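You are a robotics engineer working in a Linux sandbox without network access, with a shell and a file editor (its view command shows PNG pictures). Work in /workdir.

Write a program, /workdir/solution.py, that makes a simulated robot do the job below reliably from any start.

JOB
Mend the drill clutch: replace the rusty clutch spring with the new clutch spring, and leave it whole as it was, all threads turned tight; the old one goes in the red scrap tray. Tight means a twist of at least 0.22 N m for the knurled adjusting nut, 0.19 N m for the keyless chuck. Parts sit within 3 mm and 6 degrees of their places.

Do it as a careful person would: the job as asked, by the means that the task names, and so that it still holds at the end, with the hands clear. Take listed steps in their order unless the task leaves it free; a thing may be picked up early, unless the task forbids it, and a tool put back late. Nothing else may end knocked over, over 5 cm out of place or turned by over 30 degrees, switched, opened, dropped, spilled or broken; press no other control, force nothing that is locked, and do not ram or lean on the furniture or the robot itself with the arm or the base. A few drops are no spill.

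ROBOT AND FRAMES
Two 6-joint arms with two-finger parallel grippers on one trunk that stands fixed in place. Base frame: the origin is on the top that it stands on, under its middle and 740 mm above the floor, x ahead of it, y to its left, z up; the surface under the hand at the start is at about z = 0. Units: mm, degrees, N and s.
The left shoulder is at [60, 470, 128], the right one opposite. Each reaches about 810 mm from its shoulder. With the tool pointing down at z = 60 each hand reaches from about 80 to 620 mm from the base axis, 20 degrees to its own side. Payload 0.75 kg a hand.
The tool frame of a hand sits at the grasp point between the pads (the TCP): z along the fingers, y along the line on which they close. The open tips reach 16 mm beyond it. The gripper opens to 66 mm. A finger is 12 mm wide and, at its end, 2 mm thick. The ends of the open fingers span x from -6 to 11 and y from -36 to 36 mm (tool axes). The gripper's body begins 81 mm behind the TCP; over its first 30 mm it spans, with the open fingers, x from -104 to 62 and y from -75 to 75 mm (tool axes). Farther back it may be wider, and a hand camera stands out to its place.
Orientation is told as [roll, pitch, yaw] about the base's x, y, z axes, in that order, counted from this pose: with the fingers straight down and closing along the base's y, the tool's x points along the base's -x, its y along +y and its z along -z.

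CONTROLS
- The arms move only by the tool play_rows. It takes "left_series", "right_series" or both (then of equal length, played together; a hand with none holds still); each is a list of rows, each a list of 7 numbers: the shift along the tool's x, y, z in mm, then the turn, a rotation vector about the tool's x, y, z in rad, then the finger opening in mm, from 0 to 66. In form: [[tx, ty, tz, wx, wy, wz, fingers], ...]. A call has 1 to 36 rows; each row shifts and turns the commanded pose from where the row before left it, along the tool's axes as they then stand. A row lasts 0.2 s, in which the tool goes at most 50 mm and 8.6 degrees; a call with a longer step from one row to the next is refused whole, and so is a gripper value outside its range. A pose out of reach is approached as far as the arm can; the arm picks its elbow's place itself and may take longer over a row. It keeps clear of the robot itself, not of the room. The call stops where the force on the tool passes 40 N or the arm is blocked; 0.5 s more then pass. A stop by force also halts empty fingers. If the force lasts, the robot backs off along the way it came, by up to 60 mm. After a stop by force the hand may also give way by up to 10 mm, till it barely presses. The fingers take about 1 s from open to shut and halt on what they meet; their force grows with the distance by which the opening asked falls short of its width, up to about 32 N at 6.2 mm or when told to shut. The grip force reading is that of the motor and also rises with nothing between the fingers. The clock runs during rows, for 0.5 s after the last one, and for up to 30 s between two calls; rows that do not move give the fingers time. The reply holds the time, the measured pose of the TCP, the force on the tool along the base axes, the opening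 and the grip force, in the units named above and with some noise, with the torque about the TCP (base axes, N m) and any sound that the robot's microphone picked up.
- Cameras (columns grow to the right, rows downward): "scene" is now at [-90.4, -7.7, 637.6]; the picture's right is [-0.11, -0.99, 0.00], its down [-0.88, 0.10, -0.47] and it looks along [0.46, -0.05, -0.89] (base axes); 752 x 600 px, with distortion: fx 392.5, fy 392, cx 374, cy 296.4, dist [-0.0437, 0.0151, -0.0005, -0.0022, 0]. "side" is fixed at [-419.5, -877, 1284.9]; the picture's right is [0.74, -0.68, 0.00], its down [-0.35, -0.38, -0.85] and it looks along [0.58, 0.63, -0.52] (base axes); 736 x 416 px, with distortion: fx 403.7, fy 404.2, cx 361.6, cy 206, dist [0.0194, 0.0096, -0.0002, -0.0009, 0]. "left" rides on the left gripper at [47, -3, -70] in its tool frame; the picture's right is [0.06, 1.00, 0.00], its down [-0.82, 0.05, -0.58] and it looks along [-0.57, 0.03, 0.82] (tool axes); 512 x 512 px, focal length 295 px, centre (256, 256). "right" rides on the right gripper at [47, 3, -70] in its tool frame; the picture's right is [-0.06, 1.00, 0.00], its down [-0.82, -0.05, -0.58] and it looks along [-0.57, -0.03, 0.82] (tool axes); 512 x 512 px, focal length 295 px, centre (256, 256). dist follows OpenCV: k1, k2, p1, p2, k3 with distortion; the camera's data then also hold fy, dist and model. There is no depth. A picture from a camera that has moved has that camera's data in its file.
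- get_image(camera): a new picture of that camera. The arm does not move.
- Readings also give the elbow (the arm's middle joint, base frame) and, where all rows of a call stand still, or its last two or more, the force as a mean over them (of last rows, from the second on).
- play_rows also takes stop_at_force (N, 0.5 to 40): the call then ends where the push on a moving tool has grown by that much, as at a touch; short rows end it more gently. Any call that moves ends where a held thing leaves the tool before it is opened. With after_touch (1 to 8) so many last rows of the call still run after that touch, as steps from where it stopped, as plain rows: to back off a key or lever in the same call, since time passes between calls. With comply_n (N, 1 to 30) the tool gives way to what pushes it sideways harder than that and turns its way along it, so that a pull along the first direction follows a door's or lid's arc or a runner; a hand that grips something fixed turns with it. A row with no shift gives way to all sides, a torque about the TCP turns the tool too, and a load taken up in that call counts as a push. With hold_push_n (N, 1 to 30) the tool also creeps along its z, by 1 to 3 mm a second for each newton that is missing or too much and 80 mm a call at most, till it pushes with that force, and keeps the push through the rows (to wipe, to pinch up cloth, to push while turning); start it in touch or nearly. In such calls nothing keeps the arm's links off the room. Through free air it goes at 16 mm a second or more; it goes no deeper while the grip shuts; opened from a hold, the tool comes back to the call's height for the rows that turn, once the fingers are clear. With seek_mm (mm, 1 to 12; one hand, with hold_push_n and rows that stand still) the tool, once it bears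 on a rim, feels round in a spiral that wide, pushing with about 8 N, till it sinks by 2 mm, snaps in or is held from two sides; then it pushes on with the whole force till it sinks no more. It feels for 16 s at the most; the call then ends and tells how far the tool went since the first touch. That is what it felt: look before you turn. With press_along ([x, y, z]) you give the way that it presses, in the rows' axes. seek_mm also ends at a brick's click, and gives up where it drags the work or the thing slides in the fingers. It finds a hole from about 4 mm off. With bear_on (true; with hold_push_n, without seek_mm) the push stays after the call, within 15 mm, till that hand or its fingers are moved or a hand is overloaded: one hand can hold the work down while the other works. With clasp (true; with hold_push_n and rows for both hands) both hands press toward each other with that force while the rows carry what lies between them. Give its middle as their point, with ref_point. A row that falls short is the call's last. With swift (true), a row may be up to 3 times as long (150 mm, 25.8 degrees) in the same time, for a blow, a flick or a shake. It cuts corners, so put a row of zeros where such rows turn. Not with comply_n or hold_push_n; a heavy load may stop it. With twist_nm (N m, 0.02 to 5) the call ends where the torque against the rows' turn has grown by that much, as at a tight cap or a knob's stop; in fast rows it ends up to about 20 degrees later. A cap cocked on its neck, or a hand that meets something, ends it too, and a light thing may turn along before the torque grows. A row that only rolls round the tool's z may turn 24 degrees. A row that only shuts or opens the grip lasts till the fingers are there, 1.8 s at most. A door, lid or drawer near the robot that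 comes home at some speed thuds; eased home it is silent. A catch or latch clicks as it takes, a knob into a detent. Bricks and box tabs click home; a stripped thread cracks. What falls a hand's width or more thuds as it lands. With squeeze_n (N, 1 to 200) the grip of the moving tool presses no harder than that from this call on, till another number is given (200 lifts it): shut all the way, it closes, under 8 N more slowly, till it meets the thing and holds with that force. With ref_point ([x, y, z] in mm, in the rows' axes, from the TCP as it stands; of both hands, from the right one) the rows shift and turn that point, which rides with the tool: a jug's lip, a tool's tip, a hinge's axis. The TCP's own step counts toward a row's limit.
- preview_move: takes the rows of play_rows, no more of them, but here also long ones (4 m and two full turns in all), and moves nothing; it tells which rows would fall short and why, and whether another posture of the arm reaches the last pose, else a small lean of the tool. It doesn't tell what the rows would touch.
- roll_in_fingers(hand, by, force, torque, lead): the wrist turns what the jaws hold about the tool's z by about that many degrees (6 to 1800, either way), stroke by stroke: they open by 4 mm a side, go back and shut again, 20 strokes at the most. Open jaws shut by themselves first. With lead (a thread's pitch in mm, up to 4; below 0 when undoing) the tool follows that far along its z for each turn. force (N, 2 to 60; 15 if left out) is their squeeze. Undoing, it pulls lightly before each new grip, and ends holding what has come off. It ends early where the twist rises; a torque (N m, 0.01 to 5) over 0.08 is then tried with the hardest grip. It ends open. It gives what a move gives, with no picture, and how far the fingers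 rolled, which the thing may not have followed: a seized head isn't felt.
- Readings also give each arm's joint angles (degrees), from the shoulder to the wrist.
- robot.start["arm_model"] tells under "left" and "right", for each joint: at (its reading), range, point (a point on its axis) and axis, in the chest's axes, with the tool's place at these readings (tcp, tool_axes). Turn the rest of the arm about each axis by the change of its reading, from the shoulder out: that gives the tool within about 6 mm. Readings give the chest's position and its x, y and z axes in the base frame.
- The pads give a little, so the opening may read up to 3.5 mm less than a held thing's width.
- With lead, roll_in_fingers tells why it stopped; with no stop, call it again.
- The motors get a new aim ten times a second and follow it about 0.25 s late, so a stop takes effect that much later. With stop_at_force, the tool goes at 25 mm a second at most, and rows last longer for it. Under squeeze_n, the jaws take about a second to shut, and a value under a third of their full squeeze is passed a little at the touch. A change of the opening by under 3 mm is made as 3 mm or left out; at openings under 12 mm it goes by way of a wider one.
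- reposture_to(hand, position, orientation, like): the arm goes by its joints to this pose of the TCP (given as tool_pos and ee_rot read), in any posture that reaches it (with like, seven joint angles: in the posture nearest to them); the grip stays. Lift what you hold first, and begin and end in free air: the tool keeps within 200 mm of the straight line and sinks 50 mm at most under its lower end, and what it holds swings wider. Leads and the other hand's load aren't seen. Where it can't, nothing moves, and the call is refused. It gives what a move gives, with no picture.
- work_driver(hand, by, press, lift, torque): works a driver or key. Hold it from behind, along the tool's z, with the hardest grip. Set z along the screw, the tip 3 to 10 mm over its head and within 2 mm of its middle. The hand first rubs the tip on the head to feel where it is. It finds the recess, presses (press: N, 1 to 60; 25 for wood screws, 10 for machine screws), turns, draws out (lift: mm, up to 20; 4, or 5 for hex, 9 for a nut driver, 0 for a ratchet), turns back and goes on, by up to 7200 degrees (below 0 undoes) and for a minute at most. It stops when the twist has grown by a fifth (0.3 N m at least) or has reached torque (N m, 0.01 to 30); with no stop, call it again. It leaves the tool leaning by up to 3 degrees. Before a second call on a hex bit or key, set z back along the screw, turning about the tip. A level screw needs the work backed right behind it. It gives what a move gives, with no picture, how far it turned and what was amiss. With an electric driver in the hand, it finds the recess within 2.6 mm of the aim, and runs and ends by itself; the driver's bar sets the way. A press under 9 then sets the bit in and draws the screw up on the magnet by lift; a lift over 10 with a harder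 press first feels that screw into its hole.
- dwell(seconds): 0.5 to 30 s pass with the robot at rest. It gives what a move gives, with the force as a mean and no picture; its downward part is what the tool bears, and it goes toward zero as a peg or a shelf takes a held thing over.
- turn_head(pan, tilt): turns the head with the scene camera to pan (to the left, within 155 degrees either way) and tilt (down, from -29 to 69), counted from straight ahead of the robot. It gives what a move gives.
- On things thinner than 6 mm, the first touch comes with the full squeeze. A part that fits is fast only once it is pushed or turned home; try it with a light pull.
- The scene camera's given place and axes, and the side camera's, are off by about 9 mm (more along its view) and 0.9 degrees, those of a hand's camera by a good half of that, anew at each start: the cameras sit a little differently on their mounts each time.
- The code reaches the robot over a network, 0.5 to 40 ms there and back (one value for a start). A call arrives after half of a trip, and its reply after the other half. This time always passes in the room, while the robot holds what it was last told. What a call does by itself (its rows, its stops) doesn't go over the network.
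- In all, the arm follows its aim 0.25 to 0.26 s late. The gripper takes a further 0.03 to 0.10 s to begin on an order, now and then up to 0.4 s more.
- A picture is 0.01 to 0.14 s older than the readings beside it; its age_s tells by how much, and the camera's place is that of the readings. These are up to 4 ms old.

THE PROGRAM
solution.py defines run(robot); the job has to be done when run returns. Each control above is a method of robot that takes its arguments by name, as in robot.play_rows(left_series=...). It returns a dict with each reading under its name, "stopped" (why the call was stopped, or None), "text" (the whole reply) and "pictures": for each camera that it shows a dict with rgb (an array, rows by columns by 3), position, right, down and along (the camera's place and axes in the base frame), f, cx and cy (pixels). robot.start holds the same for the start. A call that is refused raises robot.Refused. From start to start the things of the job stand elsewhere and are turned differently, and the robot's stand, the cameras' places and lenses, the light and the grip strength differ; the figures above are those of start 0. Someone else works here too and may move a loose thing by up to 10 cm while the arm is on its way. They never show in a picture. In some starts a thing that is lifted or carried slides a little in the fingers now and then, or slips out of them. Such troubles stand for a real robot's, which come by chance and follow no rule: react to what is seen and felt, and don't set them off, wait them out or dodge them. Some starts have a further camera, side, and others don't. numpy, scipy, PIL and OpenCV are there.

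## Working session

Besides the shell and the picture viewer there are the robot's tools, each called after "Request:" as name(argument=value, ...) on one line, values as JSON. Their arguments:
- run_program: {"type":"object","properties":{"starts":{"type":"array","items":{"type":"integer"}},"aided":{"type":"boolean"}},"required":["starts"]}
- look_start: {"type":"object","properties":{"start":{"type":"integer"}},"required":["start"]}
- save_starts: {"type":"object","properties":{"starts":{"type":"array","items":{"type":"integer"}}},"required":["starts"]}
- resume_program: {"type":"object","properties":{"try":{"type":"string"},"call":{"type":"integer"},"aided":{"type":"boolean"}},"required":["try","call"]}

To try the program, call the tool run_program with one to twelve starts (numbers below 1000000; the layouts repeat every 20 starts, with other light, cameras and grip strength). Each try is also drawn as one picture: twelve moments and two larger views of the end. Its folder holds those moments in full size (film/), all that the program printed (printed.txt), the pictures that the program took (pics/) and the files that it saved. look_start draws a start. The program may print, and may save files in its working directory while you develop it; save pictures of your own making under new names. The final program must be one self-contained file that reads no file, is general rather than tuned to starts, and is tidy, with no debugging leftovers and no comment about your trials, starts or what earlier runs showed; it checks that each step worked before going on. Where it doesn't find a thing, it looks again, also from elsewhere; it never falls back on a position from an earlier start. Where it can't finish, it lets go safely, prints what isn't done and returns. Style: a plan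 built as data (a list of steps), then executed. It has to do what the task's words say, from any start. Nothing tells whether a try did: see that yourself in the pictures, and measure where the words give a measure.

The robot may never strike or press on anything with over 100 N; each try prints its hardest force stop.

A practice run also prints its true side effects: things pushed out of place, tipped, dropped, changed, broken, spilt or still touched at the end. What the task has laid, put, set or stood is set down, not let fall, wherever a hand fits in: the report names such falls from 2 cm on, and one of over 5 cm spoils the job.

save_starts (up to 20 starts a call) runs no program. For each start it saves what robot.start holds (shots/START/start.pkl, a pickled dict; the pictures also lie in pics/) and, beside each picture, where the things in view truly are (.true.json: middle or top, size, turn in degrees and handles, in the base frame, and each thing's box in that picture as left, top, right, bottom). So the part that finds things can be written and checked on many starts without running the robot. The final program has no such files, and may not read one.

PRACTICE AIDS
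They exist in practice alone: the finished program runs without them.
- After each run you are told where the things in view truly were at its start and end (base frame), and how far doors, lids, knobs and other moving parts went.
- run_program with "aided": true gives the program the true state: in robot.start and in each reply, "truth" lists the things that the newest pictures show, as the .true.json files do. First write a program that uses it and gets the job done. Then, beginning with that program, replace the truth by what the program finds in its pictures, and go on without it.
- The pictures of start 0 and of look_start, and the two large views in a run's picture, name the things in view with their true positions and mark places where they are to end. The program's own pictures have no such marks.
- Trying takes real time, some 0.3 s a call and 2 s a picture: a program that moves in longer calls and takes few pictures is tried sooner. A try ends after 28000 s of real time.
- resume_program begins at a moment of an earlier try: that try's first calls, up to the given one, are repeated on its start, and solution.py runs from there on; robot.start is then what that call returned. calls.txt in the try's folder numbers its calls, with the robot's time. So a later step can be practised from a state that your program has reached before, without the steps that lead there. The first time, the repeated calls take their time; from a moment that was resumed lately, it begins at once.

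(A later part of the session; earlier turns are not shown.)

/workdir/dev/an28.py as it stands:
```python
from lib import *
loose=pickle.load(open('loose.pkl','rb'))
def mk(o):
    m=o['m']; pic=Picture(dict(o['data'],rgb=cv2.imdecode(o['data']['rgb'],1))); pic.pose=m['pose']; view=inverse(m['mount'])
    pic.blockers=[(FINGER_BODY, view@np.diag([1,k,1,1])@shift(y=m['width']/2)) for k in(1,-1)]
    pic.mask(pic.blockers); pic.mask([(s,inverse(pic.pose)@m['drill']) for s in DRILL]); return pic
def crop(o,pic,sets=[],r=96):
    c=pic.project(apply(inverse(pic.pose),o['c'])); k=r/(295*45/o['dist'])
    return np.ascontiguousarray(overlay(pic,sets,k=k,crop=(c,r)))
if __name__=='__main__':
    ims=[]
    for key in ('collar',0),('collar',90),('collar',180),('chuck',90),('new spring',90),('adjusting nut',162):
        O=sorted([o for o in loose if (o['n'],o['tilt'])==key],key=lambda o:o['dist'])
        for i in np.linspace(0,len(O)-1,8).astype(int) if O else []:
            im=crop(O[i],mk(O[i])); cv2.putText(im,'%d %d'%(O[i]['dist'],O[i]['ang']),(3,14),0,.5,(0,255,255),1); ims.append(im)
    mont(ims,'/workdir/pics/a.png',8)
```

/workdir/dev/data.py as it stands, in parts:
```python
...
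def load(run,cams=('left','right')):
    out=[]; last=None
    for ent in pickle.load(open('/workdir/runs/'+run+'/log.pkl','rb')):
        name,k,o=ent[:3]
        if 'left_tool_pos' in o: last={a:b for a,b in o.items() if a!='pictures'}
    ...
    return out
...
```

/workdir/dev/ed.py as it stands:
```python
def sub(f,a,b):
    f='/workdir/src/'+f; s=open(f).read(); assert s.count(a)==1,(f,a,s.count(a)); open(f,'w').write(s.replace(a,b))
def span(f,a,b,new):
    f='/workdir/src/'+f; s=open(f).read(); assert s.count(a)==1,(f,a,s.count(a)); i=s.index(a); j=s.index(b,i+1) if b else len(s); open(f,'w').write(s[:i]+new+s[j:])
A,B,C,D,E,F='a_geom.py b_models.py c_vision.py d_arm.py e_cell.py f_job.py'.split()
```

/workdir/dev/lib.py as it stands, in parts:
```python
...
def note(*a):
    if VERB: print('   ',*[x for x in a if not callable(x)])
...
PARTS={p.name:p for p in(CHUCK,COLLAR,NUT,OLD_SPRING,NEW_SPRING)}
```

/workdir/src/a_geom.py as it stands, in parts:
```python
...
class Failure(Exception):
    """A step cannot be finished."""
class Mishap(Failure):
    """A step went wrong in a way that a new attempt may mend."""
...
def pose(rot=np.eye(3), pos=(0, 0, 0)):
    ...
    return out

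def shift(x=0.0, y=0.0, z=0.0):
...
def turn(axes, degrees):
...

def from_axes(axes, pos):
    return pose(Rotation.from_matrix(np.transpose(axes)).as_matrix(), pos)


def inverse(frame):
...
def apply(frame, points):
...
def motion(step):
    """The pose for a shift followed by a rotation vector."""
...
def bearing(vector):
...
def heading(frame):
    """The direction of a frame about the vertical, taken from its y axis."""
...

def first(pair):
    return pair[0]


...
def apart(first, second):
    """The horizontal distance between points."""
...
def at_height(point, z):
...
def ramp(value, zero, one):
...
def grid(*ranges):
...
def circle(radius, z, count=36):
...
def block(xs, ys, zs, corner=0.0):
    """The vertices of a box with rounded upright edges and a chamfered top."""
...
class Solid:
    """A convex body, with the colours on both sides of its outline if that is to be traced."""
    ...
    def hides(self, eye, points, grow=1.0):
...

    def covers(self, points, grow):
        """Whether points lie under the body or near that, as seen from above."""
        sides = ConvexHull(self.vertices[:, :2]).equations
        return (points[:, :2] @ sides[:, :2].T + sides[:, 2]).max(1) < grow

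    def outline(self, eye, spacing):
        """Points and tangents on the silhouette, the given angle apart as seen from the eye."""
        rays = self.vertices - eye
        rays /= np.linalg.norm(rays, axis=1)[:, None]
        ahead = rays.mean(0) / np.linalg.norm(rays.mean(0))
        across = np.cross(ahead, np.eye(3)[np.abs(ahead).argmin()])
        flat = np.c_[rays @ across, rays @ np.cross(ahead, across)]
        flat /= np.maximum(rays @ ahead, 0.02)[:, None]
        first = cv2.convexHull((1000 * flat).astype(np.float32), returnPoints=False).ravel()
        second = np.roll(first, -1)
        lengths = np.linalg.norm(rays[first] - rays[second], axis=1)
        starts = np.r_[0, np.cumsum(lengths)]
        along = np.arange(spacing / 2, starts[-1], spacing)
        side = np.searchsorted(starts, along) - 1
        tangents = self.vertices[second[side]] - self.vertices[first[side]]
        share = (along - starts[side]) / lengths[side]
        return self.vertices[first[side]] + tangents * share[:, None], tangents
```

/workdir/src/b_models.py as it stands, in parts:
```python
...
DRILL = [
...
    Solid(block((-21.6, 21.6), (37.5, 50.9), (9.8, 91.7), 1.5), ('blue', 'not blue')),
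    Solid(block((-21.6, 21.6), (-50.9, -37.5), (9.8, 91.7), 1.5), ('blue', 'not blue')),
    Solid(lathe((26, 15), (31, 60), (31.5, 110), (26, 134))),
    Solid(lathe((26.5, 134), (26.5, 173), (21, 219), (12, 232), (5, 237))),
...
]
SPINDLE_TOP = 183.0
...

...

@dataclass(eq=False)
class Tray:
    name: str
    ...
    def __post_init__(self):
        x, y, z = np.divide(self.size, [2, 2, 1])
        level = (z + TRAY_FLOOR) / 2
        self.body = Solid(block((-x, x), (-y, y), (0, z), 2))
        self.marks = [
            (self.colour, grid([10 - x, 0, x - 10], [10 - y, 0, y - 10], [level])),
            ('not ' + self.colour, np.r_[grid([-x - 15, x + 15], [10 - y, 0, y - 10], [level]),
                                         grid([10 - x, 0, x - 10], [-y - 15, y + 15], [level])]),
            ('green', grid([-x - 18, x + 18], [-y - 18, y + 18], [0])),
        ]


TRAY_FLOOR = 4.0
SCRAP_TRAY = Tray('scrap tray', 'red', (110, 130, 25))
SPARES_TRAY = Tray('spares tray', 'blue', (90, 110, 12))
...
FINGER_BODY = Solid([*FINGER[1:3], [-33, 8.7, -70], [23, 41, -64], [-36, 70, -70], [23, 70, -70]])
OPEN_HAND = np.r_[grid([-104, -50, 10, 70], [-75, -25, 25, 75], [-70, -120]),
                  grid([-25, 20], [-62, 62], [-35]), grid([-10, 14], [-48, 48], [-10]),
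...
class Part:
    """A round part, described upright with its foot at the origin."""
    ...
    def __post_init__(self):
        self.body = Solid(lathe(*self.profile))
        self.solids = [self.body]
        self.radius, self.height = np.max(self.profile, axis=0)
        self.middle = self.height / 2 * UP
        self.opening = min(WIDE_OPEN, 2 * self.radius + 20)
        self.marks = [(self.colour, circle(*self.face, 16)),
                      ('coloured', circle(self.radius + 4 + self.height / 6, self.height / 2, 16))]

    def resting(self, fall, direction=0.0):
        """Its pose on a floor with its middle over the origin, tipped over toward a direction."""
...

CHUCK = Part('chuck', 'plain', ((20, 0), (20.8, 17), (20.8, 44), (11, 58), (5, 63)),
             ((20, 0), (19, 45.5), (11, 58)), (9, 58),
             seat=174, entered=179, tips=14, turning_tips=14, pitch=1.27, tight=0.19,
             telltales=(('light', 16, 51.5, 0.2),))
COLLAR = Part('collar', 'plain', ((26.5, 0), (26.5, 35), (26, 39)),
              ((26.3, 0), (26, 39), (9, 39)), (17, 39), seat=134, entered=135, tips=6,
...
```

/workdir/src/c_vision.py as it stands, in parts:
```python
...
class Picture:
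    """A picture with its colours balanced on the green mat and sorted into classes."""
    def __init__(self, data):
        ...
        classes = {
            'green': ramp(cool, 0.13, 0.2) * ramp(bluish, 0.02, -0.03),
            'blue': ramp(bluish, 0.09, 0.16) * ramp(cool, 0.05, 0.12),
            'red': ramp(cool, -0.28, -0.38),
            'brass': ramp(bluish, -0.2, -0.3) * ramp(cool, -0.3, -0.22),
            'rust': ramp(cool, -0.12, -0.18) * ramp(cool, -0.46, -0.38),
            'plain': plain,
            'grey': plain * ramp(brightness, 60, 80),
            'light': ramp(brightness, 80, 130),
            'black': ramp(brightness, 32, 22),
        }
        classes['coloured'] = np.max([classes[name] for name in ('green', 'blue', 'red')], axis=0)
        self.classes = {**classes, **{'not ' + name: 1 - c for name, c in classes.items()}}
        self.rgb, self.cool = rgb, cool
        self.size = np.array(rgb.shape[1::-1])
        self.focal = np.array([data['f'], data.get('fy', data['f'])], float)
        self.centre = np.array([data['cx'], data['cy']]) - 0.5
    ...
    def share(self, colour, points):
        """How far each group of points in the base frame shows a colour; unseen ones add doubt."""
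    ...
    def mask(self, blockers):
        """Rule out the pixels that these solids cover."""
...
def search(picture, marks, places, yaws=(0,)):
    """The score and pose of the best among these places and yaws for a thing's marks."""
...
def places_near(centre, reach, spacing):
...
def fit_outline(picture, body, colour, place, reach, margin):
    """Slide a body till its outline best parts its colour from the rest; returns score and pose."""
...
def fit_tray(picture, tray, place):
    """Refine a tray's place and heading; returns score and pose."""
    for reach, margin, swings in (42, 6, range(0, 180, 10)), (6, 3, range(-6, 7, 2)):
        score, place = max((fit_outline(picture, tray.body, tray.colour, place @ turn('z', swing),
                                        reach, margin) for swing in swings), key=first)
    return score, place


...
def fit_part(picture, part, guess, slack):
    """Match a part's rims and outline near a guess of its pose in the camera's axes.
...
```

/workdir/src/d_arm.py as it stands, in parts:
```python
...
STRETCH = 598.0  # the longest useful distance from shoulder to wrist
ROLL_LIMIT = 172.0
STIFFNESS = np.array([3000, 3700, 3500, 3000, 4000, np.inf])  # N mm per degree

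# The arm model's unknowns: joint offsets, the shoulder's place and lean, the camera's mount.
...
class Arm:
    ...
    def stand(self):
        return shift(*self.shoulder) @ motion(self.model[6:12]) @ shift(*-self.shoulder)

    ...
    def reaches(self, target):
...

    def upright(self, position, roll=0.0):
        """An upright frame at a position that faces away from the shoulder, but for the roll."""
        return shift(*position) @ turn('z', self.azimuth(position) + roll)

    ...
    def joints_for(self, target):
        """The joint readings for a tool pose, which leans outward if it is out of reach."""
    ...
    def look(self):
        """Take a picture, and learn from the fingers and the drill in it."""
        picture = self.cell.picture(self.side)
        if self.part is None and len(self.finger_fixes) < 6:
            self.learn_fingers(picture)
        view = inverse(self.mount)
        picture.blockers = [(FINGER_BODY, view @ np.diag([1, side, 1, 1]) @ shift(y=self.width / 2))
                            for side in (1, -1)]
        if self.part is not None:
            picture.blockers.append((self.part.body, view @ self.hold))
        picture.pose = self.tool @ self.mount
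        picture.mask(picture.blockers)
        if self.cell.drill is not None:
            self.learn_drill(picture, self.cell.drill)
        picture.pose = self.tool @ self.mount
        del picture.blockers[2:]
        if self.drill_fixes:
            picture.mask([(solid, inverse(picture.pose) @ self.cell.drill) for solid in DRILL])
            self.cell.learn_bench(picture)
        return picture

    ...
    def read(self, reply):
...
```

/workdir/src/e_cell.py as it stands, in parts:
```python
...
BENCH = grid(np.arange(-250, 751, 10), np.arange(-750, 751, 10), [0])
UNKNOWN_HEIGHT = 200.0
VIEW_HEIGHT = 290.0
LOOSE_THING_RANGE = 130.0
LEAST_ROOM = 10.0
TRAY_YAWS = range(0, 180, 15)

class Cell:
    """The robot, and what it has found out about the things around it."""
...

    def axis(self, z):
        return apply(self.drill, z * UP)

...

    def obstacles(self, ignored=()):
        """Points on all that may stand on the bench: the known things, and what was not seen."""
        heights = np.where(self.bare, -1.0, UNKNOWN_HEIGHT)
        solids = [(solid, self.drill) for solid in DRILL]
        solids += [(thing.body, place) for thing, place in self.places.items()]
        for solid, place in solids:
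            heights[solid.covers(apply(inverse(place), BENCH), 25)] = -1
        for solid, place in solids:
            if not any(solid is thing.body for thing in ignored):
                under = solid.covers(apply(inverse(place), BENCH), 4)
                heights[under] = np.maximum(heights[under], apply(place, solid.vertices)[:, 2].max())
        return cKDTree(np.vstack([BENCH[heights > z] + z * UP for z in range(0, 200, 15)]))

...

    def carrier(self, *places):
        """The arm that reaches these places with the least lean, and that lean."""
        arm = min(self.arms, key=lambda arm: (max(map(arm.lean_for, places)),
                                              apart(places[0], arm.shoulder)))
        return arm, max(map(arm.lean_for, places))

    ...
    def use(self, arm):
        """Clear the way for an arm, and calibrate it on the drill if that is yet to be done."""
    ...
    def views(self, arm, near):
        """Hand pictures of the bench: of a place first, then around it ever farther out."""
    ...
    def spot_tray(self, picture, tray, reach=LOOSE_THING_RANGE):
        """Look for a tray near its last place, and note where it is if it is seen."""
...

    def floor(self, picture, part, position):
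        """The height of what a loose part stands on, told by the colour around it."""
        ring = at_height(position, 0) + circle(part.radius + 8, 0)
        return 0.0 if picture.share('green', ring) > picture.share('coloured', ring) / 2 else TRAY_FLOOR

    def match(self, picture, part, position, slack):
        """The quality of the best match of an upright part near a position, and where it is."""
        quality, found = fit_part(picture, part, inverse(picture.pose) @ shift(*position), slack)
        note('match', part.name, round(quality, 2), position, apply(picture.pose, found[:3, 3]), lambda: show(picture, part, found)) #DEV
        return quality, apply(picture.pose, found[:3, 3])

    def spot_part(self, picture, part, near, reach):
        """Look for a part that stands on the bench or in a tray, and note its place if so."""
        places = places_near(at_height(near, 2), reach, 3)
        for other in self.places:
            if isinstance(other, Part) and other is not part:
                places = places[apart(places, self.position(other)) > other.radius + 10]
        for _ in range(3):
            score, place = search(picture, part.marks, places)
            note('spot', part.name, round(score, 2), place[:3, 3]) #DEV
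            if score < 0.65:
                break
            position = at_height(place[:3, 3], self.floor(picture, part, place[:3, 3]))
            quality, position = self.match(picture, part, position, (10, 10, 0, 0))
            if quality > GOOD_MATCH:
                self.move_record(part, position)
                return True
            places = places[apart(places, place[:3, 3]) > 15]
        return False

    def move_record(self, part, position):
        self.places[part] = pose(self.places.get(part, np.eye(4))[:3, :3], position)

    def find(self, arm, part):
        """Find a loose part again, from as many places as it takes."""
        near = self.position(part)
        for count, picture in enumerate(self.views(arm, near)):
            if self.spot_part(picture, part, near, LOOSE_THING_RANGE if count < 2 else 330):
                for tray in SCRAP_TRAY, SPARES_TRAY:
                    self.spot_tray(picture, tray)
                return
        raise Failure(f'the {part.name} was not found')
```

View /workdir/pics/a.png

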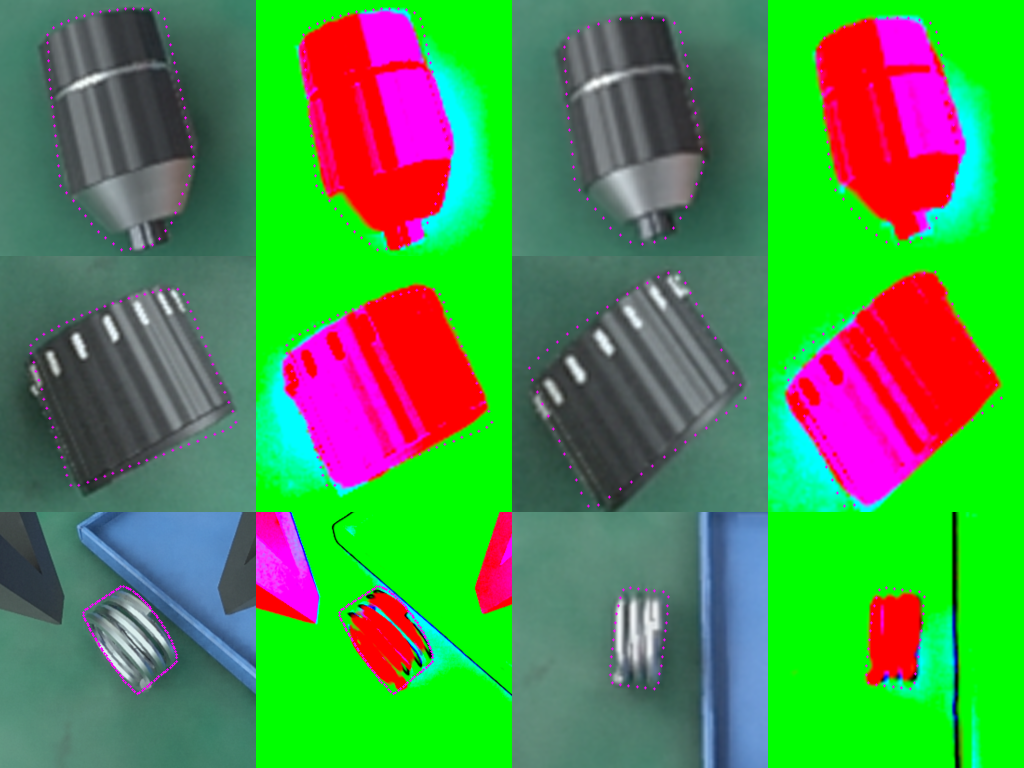

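```bash
cd /workdir/dev; python3 - <<'E'
from ed import *
span(A,"    def covers(","    def outline(",'''    def distance(self, points):
        """The least that points may lie away from the body."""
        return (points @ self.faces[:, :3].T + self.faces[:, 3]).max(-1)

''')
sub(A,"def from_axes(",'''def about(point, rotation):
    return shift(*point) @ rotation @ shift(*-point)


def from_axes(''')
sub(A,'''def first(pair):''','''def fall(frame):
    """How far a part is tipped over, from 0 when upright to 180 when on its head."""
    return np.degrees(np.arccos(np.clip(frame[2, 2], -1, 1)))


def merit(pair):''')
sub(C,"key=first)","key=merit)")
sub(B,"""        self.body = Solid(block((-x, x), (-y, y), (0, z), 2))
""","""        self.body = Solid(block((-x, x), (-y, y), (0, z), 2))
        walls = [((-x, x), (s * y, s * (y - 3))) for s in (1, -1)]
        walls += [((s * x, s * (x - 3)), (-y, y)) for s in (1, -1)]
        self.solids = [Solid(grid(xs, ys, (0, z))) for xs, ys in walls]
""")
span(B,"OPEN_HAND = ","@dataclass(eq=False)\nclass Part",'''

def hand_points(closed, opened):
    """Points on the hand and on the way of its fingers, with the room that each of them needs."""
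    def both(*spans):
        return np.r_[spans, np.negative(spans)] / 2

    ways = both(closed + 2, (closed + opened) / 2, opened + 3)
    return np.r_[grid([-4, 1, 6, 11], ways, [16, 8], [3]),
                 grid([-10, 1, 12], both(opened + 20), [0], [4]),
                 grid([-20, 0, 20], both(opened + 10, opened + 52), [-35], [6]),
                 grid(np.linspace(-104, 70, 7), np.linspace(-75, 75, 6), [-78, -120], [10]),
                 grid([-45, 45], [-45, 45], [-160, -210], [10])]


''')
sub(B,"""                      ('coloured', circle(self.radius + 4 + self.height / 6, self.height / 2, 16))]
""","""                      ('not ' + self.colour, circle(around, self.height / 2, 16)),
                      ('not ' + self.colour, circle(around + 6, self.height / 2, 16))]
""")
sub(B,"        self.marks = [(self.colour, circle(*self.face, 16)),","        around = self.radius + 4 + self.height / 6\n        self.marks = [(self.colour, circle(*self.face, 16)),")
sub(B,"Part('chuck', 'plain',","Part('chuck', 'dark',")
sub(B,"(11, 58)), (9, 58),","(11, 58)), (17, 20),")
sub(B,"Part('collar', 'plain',","Part('collar', 'dark',")
sub(C,"            'light': ramp","            'dark': plain * ramp(brightness, 125, 105),\n            'light': ramp")
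s=open('/workdir/src/'+C).read()
s+='''

def fit_resting(picture, part, near):
    """The merit and pose of a loose part near a place, be it upright, lying or on its head."""
    def rated(place, reach, margin):
        score, place = fit_outline(picture, part.body, part.colour, place, reach, margin)
        eye = apply(inverse(place), picture.pose[:3, 3])
        for colour, radius, z, weight in part.telltales:
            band = circle(radius, z, 90)
            seen = ~part.body.hides(eye, band, -0.7)
            if seen.any():
                score += weight * seen.mean() * picture.share(colour, apply(place, band[seen]))
        return score, place

    results = []
    for tipped in (0, 90, 180) if part.telltales else (0, 90):
        directions, swings = (range(0, 360, 15), range(-10, 11, 4)) if tipped == 90 else ([0], [0])
        _, place = max((rated(shift(*near) @ part.resting(tipped, direction), 15 + part.height / 2, 3)
                        for direction in directions), key=merit)
        score, place = max((rated(about(apply(place, part.middle), turn('z', swing)) @ place, 3, 1.5)
                            for swing in swings), key=merit)
        quality, _ = fit_part(picture, part, inverse(picture.pose) @ place, (2, 2, 2, 0))
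        results.append((score + quality + 0.06 * (tipped == 0), place))
    note('resting', part.name, [round(float(r[0]), 2) for r in results]) #DEV
    return max(results, key=merit)
'''
open('/workdir/src/'+C,'w').write(s)
sub(D,"        return shift(*self.shoulder) @ motion(self.model[6:12]) @ shift(*-self.shoulder)","        return about(self.shoulder, motion(self.model[6:12]))")
sub(D,"    def upright(self",'''    def can_take(self, target):
        """Whether a tool pose is in reach, with the wrist's joints clear of their limits."""
        return self.reaches(target) and (np.abs(self.joints_for(target)[3:]) < WRIST_LIMITS).all()

    def upright(self''')
sub(D,"ROLL_LIMIT = 172.0\n","ROLL_LIMIT = 172.0\nWRIST_LIMITS = np.array([100, 121, 168])\n")
sub(D,"for solid in DRILL])","for solid in DRILL[1:]])")
span(E,"    def obstacles(","    def carrier(",'''    def clearance(self, points, ignored=None):
        """How far points are from the known things, and from where the bench was never seen."""
        solids = [(solid, self.drill) for solid in DRILL]
        solids += [(solid, place) for thing, place in self.places.items() if thing is not ignored
                   for solid in thing.solids]
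        known = np.min([solid.distance(apply(inverse(place), points)) for solid, place in solids], 0)
        unseen = BENCH[~self.bare]
        for solid, place in [(DRILL[0], self.drill), *((t.body, p) for t, p in self.places.items())]:
            unseen = unseen[solid.distance(apply(inverse(place), unseen)) > 25]
        return np.minimum(known, cKDTree(unseen[:, :2]).query(points[..., :2])[0] - 3)

    def roomiest(self, arm, part, options):
        """The best of these ways to hold a part, each a cost and a tool pose, for the open hand."""
        points, needed = np.split(hand_points(2 * part.radius, part.opening), [3], axis=1)
        hands = np.array([apply(tool, points) for _, tool, *_ in options])
        above_bench = np.where(points[:, 2] < -50, hands[..., 2], np.inf)
        room = (np.minimum(self.clearance(hands, part), above_bench) / needed.T).min(1).clip(max=3)
        for index in np.argsort([option[0] for option in options] - 10 * room):
            if room[index] >= 1 and arm.can_take(options[index][1]):
                note('roomiest', options[index][0], options[index][2:], room[index]) #DEV
                return options[index][1:]
        raise Mishap(f'the {arm.side} hand finds no room at the {part.name}')

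    def free_spots(self, arm):
        """Some free places of the bench near the drill, each after its cost."""
        spots = BENCH[self.bare & (BENCH[:, :2] % 20 == 10).all(1)]
        radius = apart(spots, apply(arm.stand, arm.shoulder))
        spots = spots[(radius > 195) & (radius < 450)]
        for thing, place in self.places.items():
            spots = spots[thing.body.distance(apply(inverse(place), spots)) > 45]
        if not len(spots):
            raise Failure('no free place was seen on the bench')
        costs = 0.02 * apart(spots, self.axis(0)) - 0.15 * self.clearance(spots).clip(max=120)
        return [(costs[index], spots[index]) for index in costs.argsort()[:16]]

''')
sub(E,"UNKNOWN_HEIGHT = 200.0\n","")
sub(E,"LEAST_ROOM = 10.0\n","GOOD_REST = 1.12\n")
span(E,"    def floor(","    def match(",'''    def floor(self, position):
        """The height of what a loose part at a position rests on."""
        floors = [(tray.body, self.places[tray], TRAY_FLOOR) for tray in (SCRAP_TRAY, SPARES_TRAY)]
        for solid, place, height in [*floors, (DRILL[0], self.drill, PLATE_TOP)]:
            if solid.distance(apply(inverse(place), at_height(position, 3))) < 0:
                return height
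        return 0.0

''')
sub(B,"SPINDLE_TOP = 183.0\n","PLATE_TOP, SPINDLE_TOP = 9.8, 183.0\n")
span(E,"    def spot_part(",None,'''    def spot_part(self, picture, part, near, reach):
        """Look for a loose part, and note how it rests if it is seen."""
        places = places_near(at_height(near, 2), reach, 4)
        for other in self.places:
            if isinstance(other, Part) and other is not part:
                places = places[apart(places, self.middle(other)) > other.radius + 10]
        best = GOOD_REST, None
        for _ in range(6):
            if best[0] > GOOD_REST + 0.4 or not len(places):
                break
            score, place = search(picture, part.marks, places)
            note('spot', part.name, round(score, 2), place[:3, 3]) #DEV
            if score < 0.72:
                break
            position = at_height(place[:3, 3], self.floor(place[:3, 3]))
            best = max(best, fit_resting(picture, part, position), key=merit)
            places = places[apart(places, position) > 40]
        if best[1] is not None:
            kept = turn('z', heading(self.places[part]) * (fall(best[1]) < 1))
            self.places[part] = best[1] @ kept
            note('found', part.name, best[0], self.middle(part), fall(best[1]), bearing(best[1][:3, 2])) #DEV
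        return best[1] is not None

    def move_record(self, part, position):
        self.places[part] = pose(self.places.get(part, np.eye(4))[:3, :3], position)

    def find(self, part, arm):
        """Find a loose part again, from as many places as it takes, and with both arms."""
        near = self.middle(part)
        for seeker in sorted(self.arms, key=lambda other: other is not arm):
            self.use(seeker)
            for count, picture in enumerate(self.views(seeker, near)):
                for tray in SCRAP_TRAY, SPARES_TRAY:
                    self.spot_tray(picture, tray)
                if self.spot_part(picture, part, near, 400 if count else LOOSE_THING_RANGE):
                    return
        raise Failure(f'the {part.name} was not found')
''')
sub(E,"    def axis(self",'''    def middle(self, part):
        return apply(self.places[part], part.middle)

    def axis(self''')
E
cat > an32.py <<'E'
from lib import *
import lib
loose=pickle.load(open('loose.pkl','rb'))
from an28 import mk
def mk2(o):
    m=o['m']; pic=Picture(dict(o['data'],rgb=cv2.imdecode(o['data']['rgb'],1))); pic.pose=m['pose']; view=inverse(m['mount'])
    pic.blockers=[(FINGER_BODY, view@np.diag([1,k,1,1])@shift(y=m['width']/2)) for k in(1,-1)]
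    pic.mask(pic.blockers); pic.mask([(s,inverse(pic.pose)@m['drill']) for s in DRILL[1:]]); return pic
L=[]
lib.note=lambda *a: L.append(a)
out=[]
for i,o in enumerate(loose):
    if i%2!=int(sys.argv[1]) or (o['tilt']==0 and i%4>1): continue
    part=PARTS[o['n']]; pic=mk2(o); t=time.process_time(); m=o['m']
    cell=Cell.__new__(Cell); cell.drill=m['drill']; cell.places={T:m['places'][T.name] for T in (SCRAP_TRAY,SPARES_TRAY)}; cell.places[part]=np.eye(4)
    L.clear(); ok=cell.spot_part(pic,part,o['c']+[40,30,0],300)
    out.append((i,ok,cell.places[part],list(L),time.process_time()-t))
pickle.dump(out,open('est%s.pkl'%sys.argv[1],'wb'))
E
cat > an33.py <<'E'
from an28 import *
E=sorted(pickle.load(open('est0.pkl','rb'))+pickle.load(open('est1.pkl','rb')),key=lambda e:(loose[e[0]]['n'],loose[e[0]]['tilt'],loose[e[0]]['dist']))
print('time',np.mean([e[4] for e in E]),len(E)); S={}
for i,ok,T,L,_ in E:
    o=loose[i]; part=PARTS[o['n']]; e=apart(apply(T,part.middle),o['c']); want=o['tilt'] if part.telltales else 90*(o['tilt']==90)
    good=ok and e<12 and abs(fall(T)-want)<5
    R=[l[2] for l in L if l[0]=='resting']
    if good:
        b=sorted(max(R,key=max)); others=[max(r) for r in R if max(r)<b[-1]-.15]
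        S.setdefault((o['n'],want),[]).append([b[-1],b[-1]-b[-2],max(others,default=0),e])
    else: print('BAD',i,o['run'],o['p'],o['n'][:6],o['tilt'],'d%d a%d'%(o['dist'],o['ang']),ok,'e%d'%e,fall(T).round(),[(float(l[2]),int(apart(l[3],o['c']))) if l[0]=='spot' else l[2] for l in L if l[0]!='found'][:6])
for k,v in S.items(): v=np.array(v); print(k,len(v),'merit',v[:,0].min().round(2),np.median(v[:,0]).round(2),'margin',v[:,1].min().round(2),'others',v[:,2].max().round(2),'err',v[:,3].max().round())
E
(python3 an32.py 0 & python3 an32.py 1; wait); python3 an33.py | cut -c1-230
```

```text
time 0.7317142385659345 182
BAD 308 025_start3 48 new sp 90 d109 a20 True e79 90.0 [(0.81, 2), [0.96, 1.17], (0.78, 272), [0.86, 0.61], (0.78, 88), [0.99, 1.24]]
('adjusting nut', 0) 32 merit 1.72 1.76 margin 0.31 others 0.0 err 5.0
('chuck', 0) 26 merit 1.43 1.52 margin 0.21 others 1.32 err 4.0
('chuck', 90) 7 merit 1.36 1.44 margin 0.3 others 1.15 err 2.0
('collar', 0) 18 merit 1.49 1.6 margin 0.17 others 1.26 err 5.0
('collar', 90) 10 merit 1.5 1.58 margin 0.49 others 1.14 err 2.0
('collar', 180) 16 merit 1.56 1.64 margin 0.31 others 0.0 err 3.0
('new spring', 0) 37 merit 1.47 1.65 margin 0.25 others 1.02 err 8.0
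('new spring', 90) 12 merit 1.12 1.23 margin 0.04 others 1.17 err 3.0
('rusty spring', 0) 23 merit 1.38 1.57 margin 0.16 others 1.2 err 6.0
```

```bash
cd /workdir; wc -l src/*; cat src/a_geom.py src/b_models.py
```

```text
  174 src/a_geom.py
  121 src/b_models.py
  289 src/c_vision.py
  339 src/d_arm.py
  229 src/e_cell.py
  441 src/f_job.py
 1593 total
"""Replace the clutch spring of a drill that stands clamped with its chuck upward.

The drill's plate and clamps are the landmark: every hand picture that shows them refines a
model of that arm and its camera. Lengths are in mm, joint angles in degrees, and poses are
4 x 4 matrices in the base frame.
"""
from dataclasses import dataclass
from itertools import product

import cv2
import numpy as np
from scipy.spatial import ConvexHull, cKDTree
from scipy.spatial.transform import Rotation


class Failure(Exception):
    """A step cannot be finished."""


class Mishap(Failure):
    """A step went wrong in a way that a new attempt may mend."""


# ---------------------------------------------------------------- geometry

UP = np.array([0.0, 0.0, 1.0])
FINGERS_DOWN = np.diag([-1.0, 1.0, -1.0])


def pose(rot=np.eye(3), pos=(0, 0, 0)):
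    out = np.eye(4)
    out[:3, :3], out[:3, 3] = rot, pos
    return out


def shift(x=0.0, y=0.0, z=0.0):
    return pose(pos=(x, y, z))


def turn(axes, degrees):
    return pose(Rotation.from_euler(axes, degrees, degrees=True).as_matrix())


def about(point, rotation):
    return shift(*point) @ rotation @ shift(*-point)


def from_axes(axes, pos):
    return pose(Rotation.from_matrix(np.transpose(axes)).as_matrix(), pos)


def inverse(frame):
    return pose(frame[:3, :3].T, -frame[:3, :3].T @ frame[:3, 3])


def apply(frame, points):
    return np.asarray(points, float) @ frame[:3, :3].T + frame[:3, 3]


def motion(step):
    """The pose for a shift followed by a rotation vector."""
    return pose(Rotation.from_rotvec(step[3:]).as_matrix(), step[:3])


def step_between(first, second):
    change = inverse(first) @ second
    return np.r_[change[:3, 3], Rotation.from_matrix(change[:3, :3]).as_rotvec()]


def adjoint(frame):
    rot = frame[:3, :3]
    return np.block([[rot, np.cross(frame[:3, 3], rot.T).T], [np.zeros((3, 3)), rot]])


def bearing(vector):
    return np.degrees(np.arctan2(vector[1], vector[0]))


def heading(frame):
    """The direction of a frame about the vertical, taken from its y axis."""
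    return bearing(frame[:3, 1]) - 90


def tilt(frame):
    return np.degrees(np.arccos(min(1.0, abs(frame[2, 2]))))


def fall(frame):
    """How far a part is tipped over, from 0 when upright to 180 when on its head."""
    return np.degrees(np.arccos(np.clip(frame[2, 2], -1, 1)))


def merit(pair):
    return pair[0]


def wrap(degrees):
    return (degrees + 180) % 360 - 180


def apart(first, second):
    """The horizontal distance between points."""
    return np.linalg.norm((first - second)[..., :2], axis=-1)


def at_height(point, z):
    return np.r_[point[:2], z]


def ramp(value, zero, one):
    return np.clip((value - zero) / (one - zero), 0, 1)


def grid(*ranges):
    return np.array(list(product(*ranges)), float)


def circle(radius, z, count=36):
    angle = np.arange(count) * 2 * np.pi / count
    return np.c_[radius * np.cos(angle), radius * np.sin(angle), np.full(count, z)]


def lathe(*profile):
    return np.vstack([circle(radius, z) for radius, z in profile])


def block(xs, ys, zs, corner=0.0):
    """The vertices of a box with rounded upright edges and a chamfered top."""
    angles = np.radians(np.add.outer([0, 90, 180, 270], [0, 30, 60, 90])).ravel()
    rays = np.c_[np.cos(angles), np.sin(angles)]
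    (x0, x1), (y0, y1) = np.add(xs, [corner, -corner]), np.add(ys, [corner, -corner])
    centres = np.repeat([[x1, y1], [x0, y1], [x0, y0], [x1, y0]], 4, axis=0)
    levels = (zs[0], corner), (zs[1] - 1, corner), (zs[1], corner - 1)
    return np.vstack([np.c_[centres + radius * rays, np.full(16, z)] for z, radius in levels])


class Solid:
    """A convex body, with the colours on both sides of its outline if that is to be traced."""

    def __init__(self, vertices, colours=None):
        self.vertices, self.colours = np.asarray(vertices, float), colours
        self.faces = np.unique(ConvexHull(self.vertices).equations.round(4), axis=0)

    def hides(self, eye, points, grow=1.0):
        gap = self.faces[:, :3] @ eye + self.faces[:, 3] - grow
        rate = (points - eye) @ self.faces[:, :3].T
        crossing = -gap / np.where(np.abs(rate) < 1e-9, 1e-9, rate)
        enters = np.where(rate < 0, crossing, 0).max(1)
        leaves = np.where(rate < 0, np.inf, crossing).min(1)
        return (enters < leaves) & (enters < 0.985)

    def distance(self, points):
        """The least that points may lie away from the body."""
        return (points @ self.faces[:, :3].T + self.faces[:, 3]).max(-1)

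    def outline(self, eye, spacing):
        """Points and tangents on the silhouette, the given angle apart as seen from the eye."""
        rays = self.vertices - eye
        rays /= np.linalg.norm(rays, axis=1)[:, None]
        ahead = rays.mean(0) / np.linalg.norm(rays.mean(0))
        across = np.cross(ahead, np.eye(3)[np.abs(ahead).argmin()])
        flat = np.c_[rays @ across, rays @ np.cross(ahead, across)]
        flat /= np.maximum(rays @ ahead, 0.02)[:, None]
        first = cv2.convexHull((1000 * flat).astype(np.float32), returnPoints=False).ravel()
        second = np.roll(first, -1)
        lengths = np.linalg.norm(rays[first] - rays[second], axis=1)
        starts = np.r_[0, np.cumsum(lengths)]
        along = np.arange(spacing / 2, starts[-1], spacing)
        side = np.searchsorted(starts, along) - 1
        tangents = self.vertices[second[side]] - self.vertices[first[side]]
        share = (along - starts[side]) / lengths[side]
        return self.vertices[first[side]] + tangents * share[:, None], tangents


# ---------------------------------------------------------------- what the things look like

# The drill's own frame has its origin on the bench under the spindle, and x along the handle.
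DRILL = [
    Solid(block((-57.3, 193.5), (-70.3, 70.3), (0, 9.8), 4.9), ('grey', 'green')),
    Solid(block((-21.6, 21.6), (37.5, 50.9), (9.8, 91.7), 1.5), ('blue', 'not blue')),
    Solid(block((-21.6, 21.6), (-50.9, -37.5), (9.8, 91.7), 1.5), ('blue', 'not blue')),
    Solid(lathe((26, 15), (31, 60), (31.5, 110), (26, 134))),
    Solid(lathe((26.5, 134), (26.5, 173), (21, 219), (12, 232), (5, 237))),
    Solid(block((20, 146), (-19, 19), (40, 92), 3)),
    Solid(block((30, 58), (-8, 8), (90, 112), 3)),
    Solid(block((141, 176), (-34, 34), (10, 122), 8)),
]
PLATE_TOP, SPINDLE_TOP = 9.8, 183.0
EDGE_BIAS = {'grey': 0.7, 'blue': 0.6, 'plain': 0.0}

# Marks are groups of points and the colour that a picture should show there.
DRILL_MARKS = [
    ('red', grid([158], [-18, 18], [75, 105])),
    ('red', grid([-12, 12], [0], [95, 112])),
    ('blue', grid([-10, 10], [-44, 44], [60, 84])),
    ('grey', grid([-44, 45, 90, 135, 180], [-58, 58], [10])),
    ('green', np.r_[grid([-45, 20, 90, 180], [-88, 88], [0]), grid([-75, 212], [-50, 50], [0])]),
    ('plain', grid([0], [0], [155, 175, 200, 222])),
]


@dataclass(eq=False)
class Tray:
    name: str
    colour: str
    size: tuple

    def __post_init__(self):
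        x, y, z = np.divide(self.size, [2, 2, 1])
        level = (z + TRAY_FLOOR) / 2
        self.body = Solid(block((-x, x), (-y, y), (0, z), 2))
        walls = [((-x, x), (s * y, s * (y - 3))) for s in (1, -1)]
        walls += [((s * x, s * (x - 3)), (-y, y)) for s in (1, -1)]
        self.solids = [Solid(grid(xs, ys, (0, z))) for xs, ys in walls]
        self.marks = [
            (self.colour, grid([10 - x, 0, x - 10], [10 - y, 0, y - 10], [level])),
            ('not ' + self.colour, np.r_[grid([-x - 15, x + 15], [10 - y, 0, y - 10], [level]),
                                         grid([10 - x, 0, x - 10], [-y - 15, y + 15], [level])]),
            ('green', grid([-x - 18, x + 18], [-y - 18, y + 18], [0])),
        ]


TRAY_FLOOR = 4.0
SCRAP_TRAY = Tray('scrap tray', 'red', (110, 130, 25))
SPARES_TRAY = Tray('spares tray', 'blue', (90, 110, 12))

WIDE_OPEN = 66.0

# One finger's silhouette in the tool frame, with y counted from its pad.
FINGER = np.array([[-19.75, 5.1, -35], [-1.14, -0.09, 16], [9.16, 0.11, 16], [14.6, 16, -15]])
FINGER_BODY = Solid([*FINGER[1:3], [-33, 8.7, -70], [23, 41, -64], [-36, 70, -70], [23, 70, -70]])


def hand_points(closed, opened):
    """Points on the hand and on the way of its fingers, with the room that each of them needs."""
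    def both(*spans):
        return np.r_[spans, np.negative(spans)] / 2

    ways = both(closed + 2, (closed + opened) / 2, opened + 3)
    return np.r_[grid([-4, 1, 6, 11], ways, [16, 8], [3]),
                 grid([-10, 1, 12], both(opened + 20), [0], [4]),
                 grid([-20, 0, 20], both(opened + 10, opened + 52), [-35], [6]),
                 grid(np.linspace(-104, 70, 7), np.linspace(-75, 75, 6), [-78, -120], [10]),
                 grid([-45, 45], [-45, 45], [-160, -210], [10])]


@dataclass(eq=False)
class Part:
    """A round part, described upright with its foot at the origin."""
    name: str
    colour: str
    profile: tuple          # (radius, z) of its outside
    rims: tuple             # (radius, z) of the circles that show as edges
    face: tuple             # radius and z of a band on its top
    seat: float             # z of its foot when the drill is whole
    entered: float          # z of its foot when it lies loose on the spindle
    tips: float             # z of the fingertips on it while it is carried
    turning_tips: float = 0
    squeeze: float = 40
    vagueness: float = 3    # how far off its height may look in a picture
    pitch: float = 0
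    tight: float = 0
    telltales: tuple = ()   # colour, radius, z and weight of the bands that tell its ends apart

    def __post_init__(self):
        self.body = Solid(lathe(*self.profile))
        self.solids = [self.body]
        self.radius, self.height = np.max(self.profile, axis=0)
        self.middle = self.height / 2 * UP
        self.opening = min(WIDE_OPEN, 2 * self.radius + 20)
        around = self.radius + 4 + self.height / 6
        self.marks = [(self.colour, circle(*self.face, 16)),
                      ('not ' + self.colour, circle(around, self.height / 2, 16)),
                      ('not ' + self.colour, circle(around + 6, self.height / 2, 16))]

    def resting(self, fall, direction=0.0):
        """Its pose on a floor with its middle over the origin, tipped over toward a direction."""
        tipped = turn('yz', [fall, direction]) @ shift(*-self.middle)
        return shift(z=-apply(tipped, self.body.vertices)[:, 2].min()) @ tipped


CHUCK = Part('chuck', 'dark', ((20, 0), (20.8, 17), (20.8, 44), (11, 58), (5, 63)),
             ((20, 0), (19, 45.5), (11, 58)), (17, 20),
             seat=174, entered=179, tips=14, turning_tips=14, pitch=1.27, tight=0.19,
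             telltales=(('light', 16, 51.5, 0.2),))
COLLAR = Part('collar', 'dark', ((26.5, 0), (26.5, 35), (26, 39)),
              ((26.3, 0), (26, 39), (9, 39)), (17, 39), seat=134, entered=135, tips=6,
              telltales=(('light', 27, 6.5, 0.8), ('black', 17, 0, 0.2), ('black', 17, 39, -0.2)))
NUT = Part('adjusting nut', 'brass', ((19.8, 0), (19.8, 12)),
           ((19.6, 0), (19.6, 12), (11.5, 12)), (15.5, 12),
           seat=156, entered=168, tips=2, turning_tips=-3, pitch=2, tight=0.22)
OLD_SPRING, NEW_SPRING = (
    Part(name, colour, ((16, 0), (16, 15)), ((15.5, 1), (15.8, 14), (12.8, 14)), (14.3, 14),
         seat=140, entered=140, tips=3, squeeze=15, vagueness=6)
    for name, colour in (('rusty spring', 'rust'), ('new spring', 'grey')))
```

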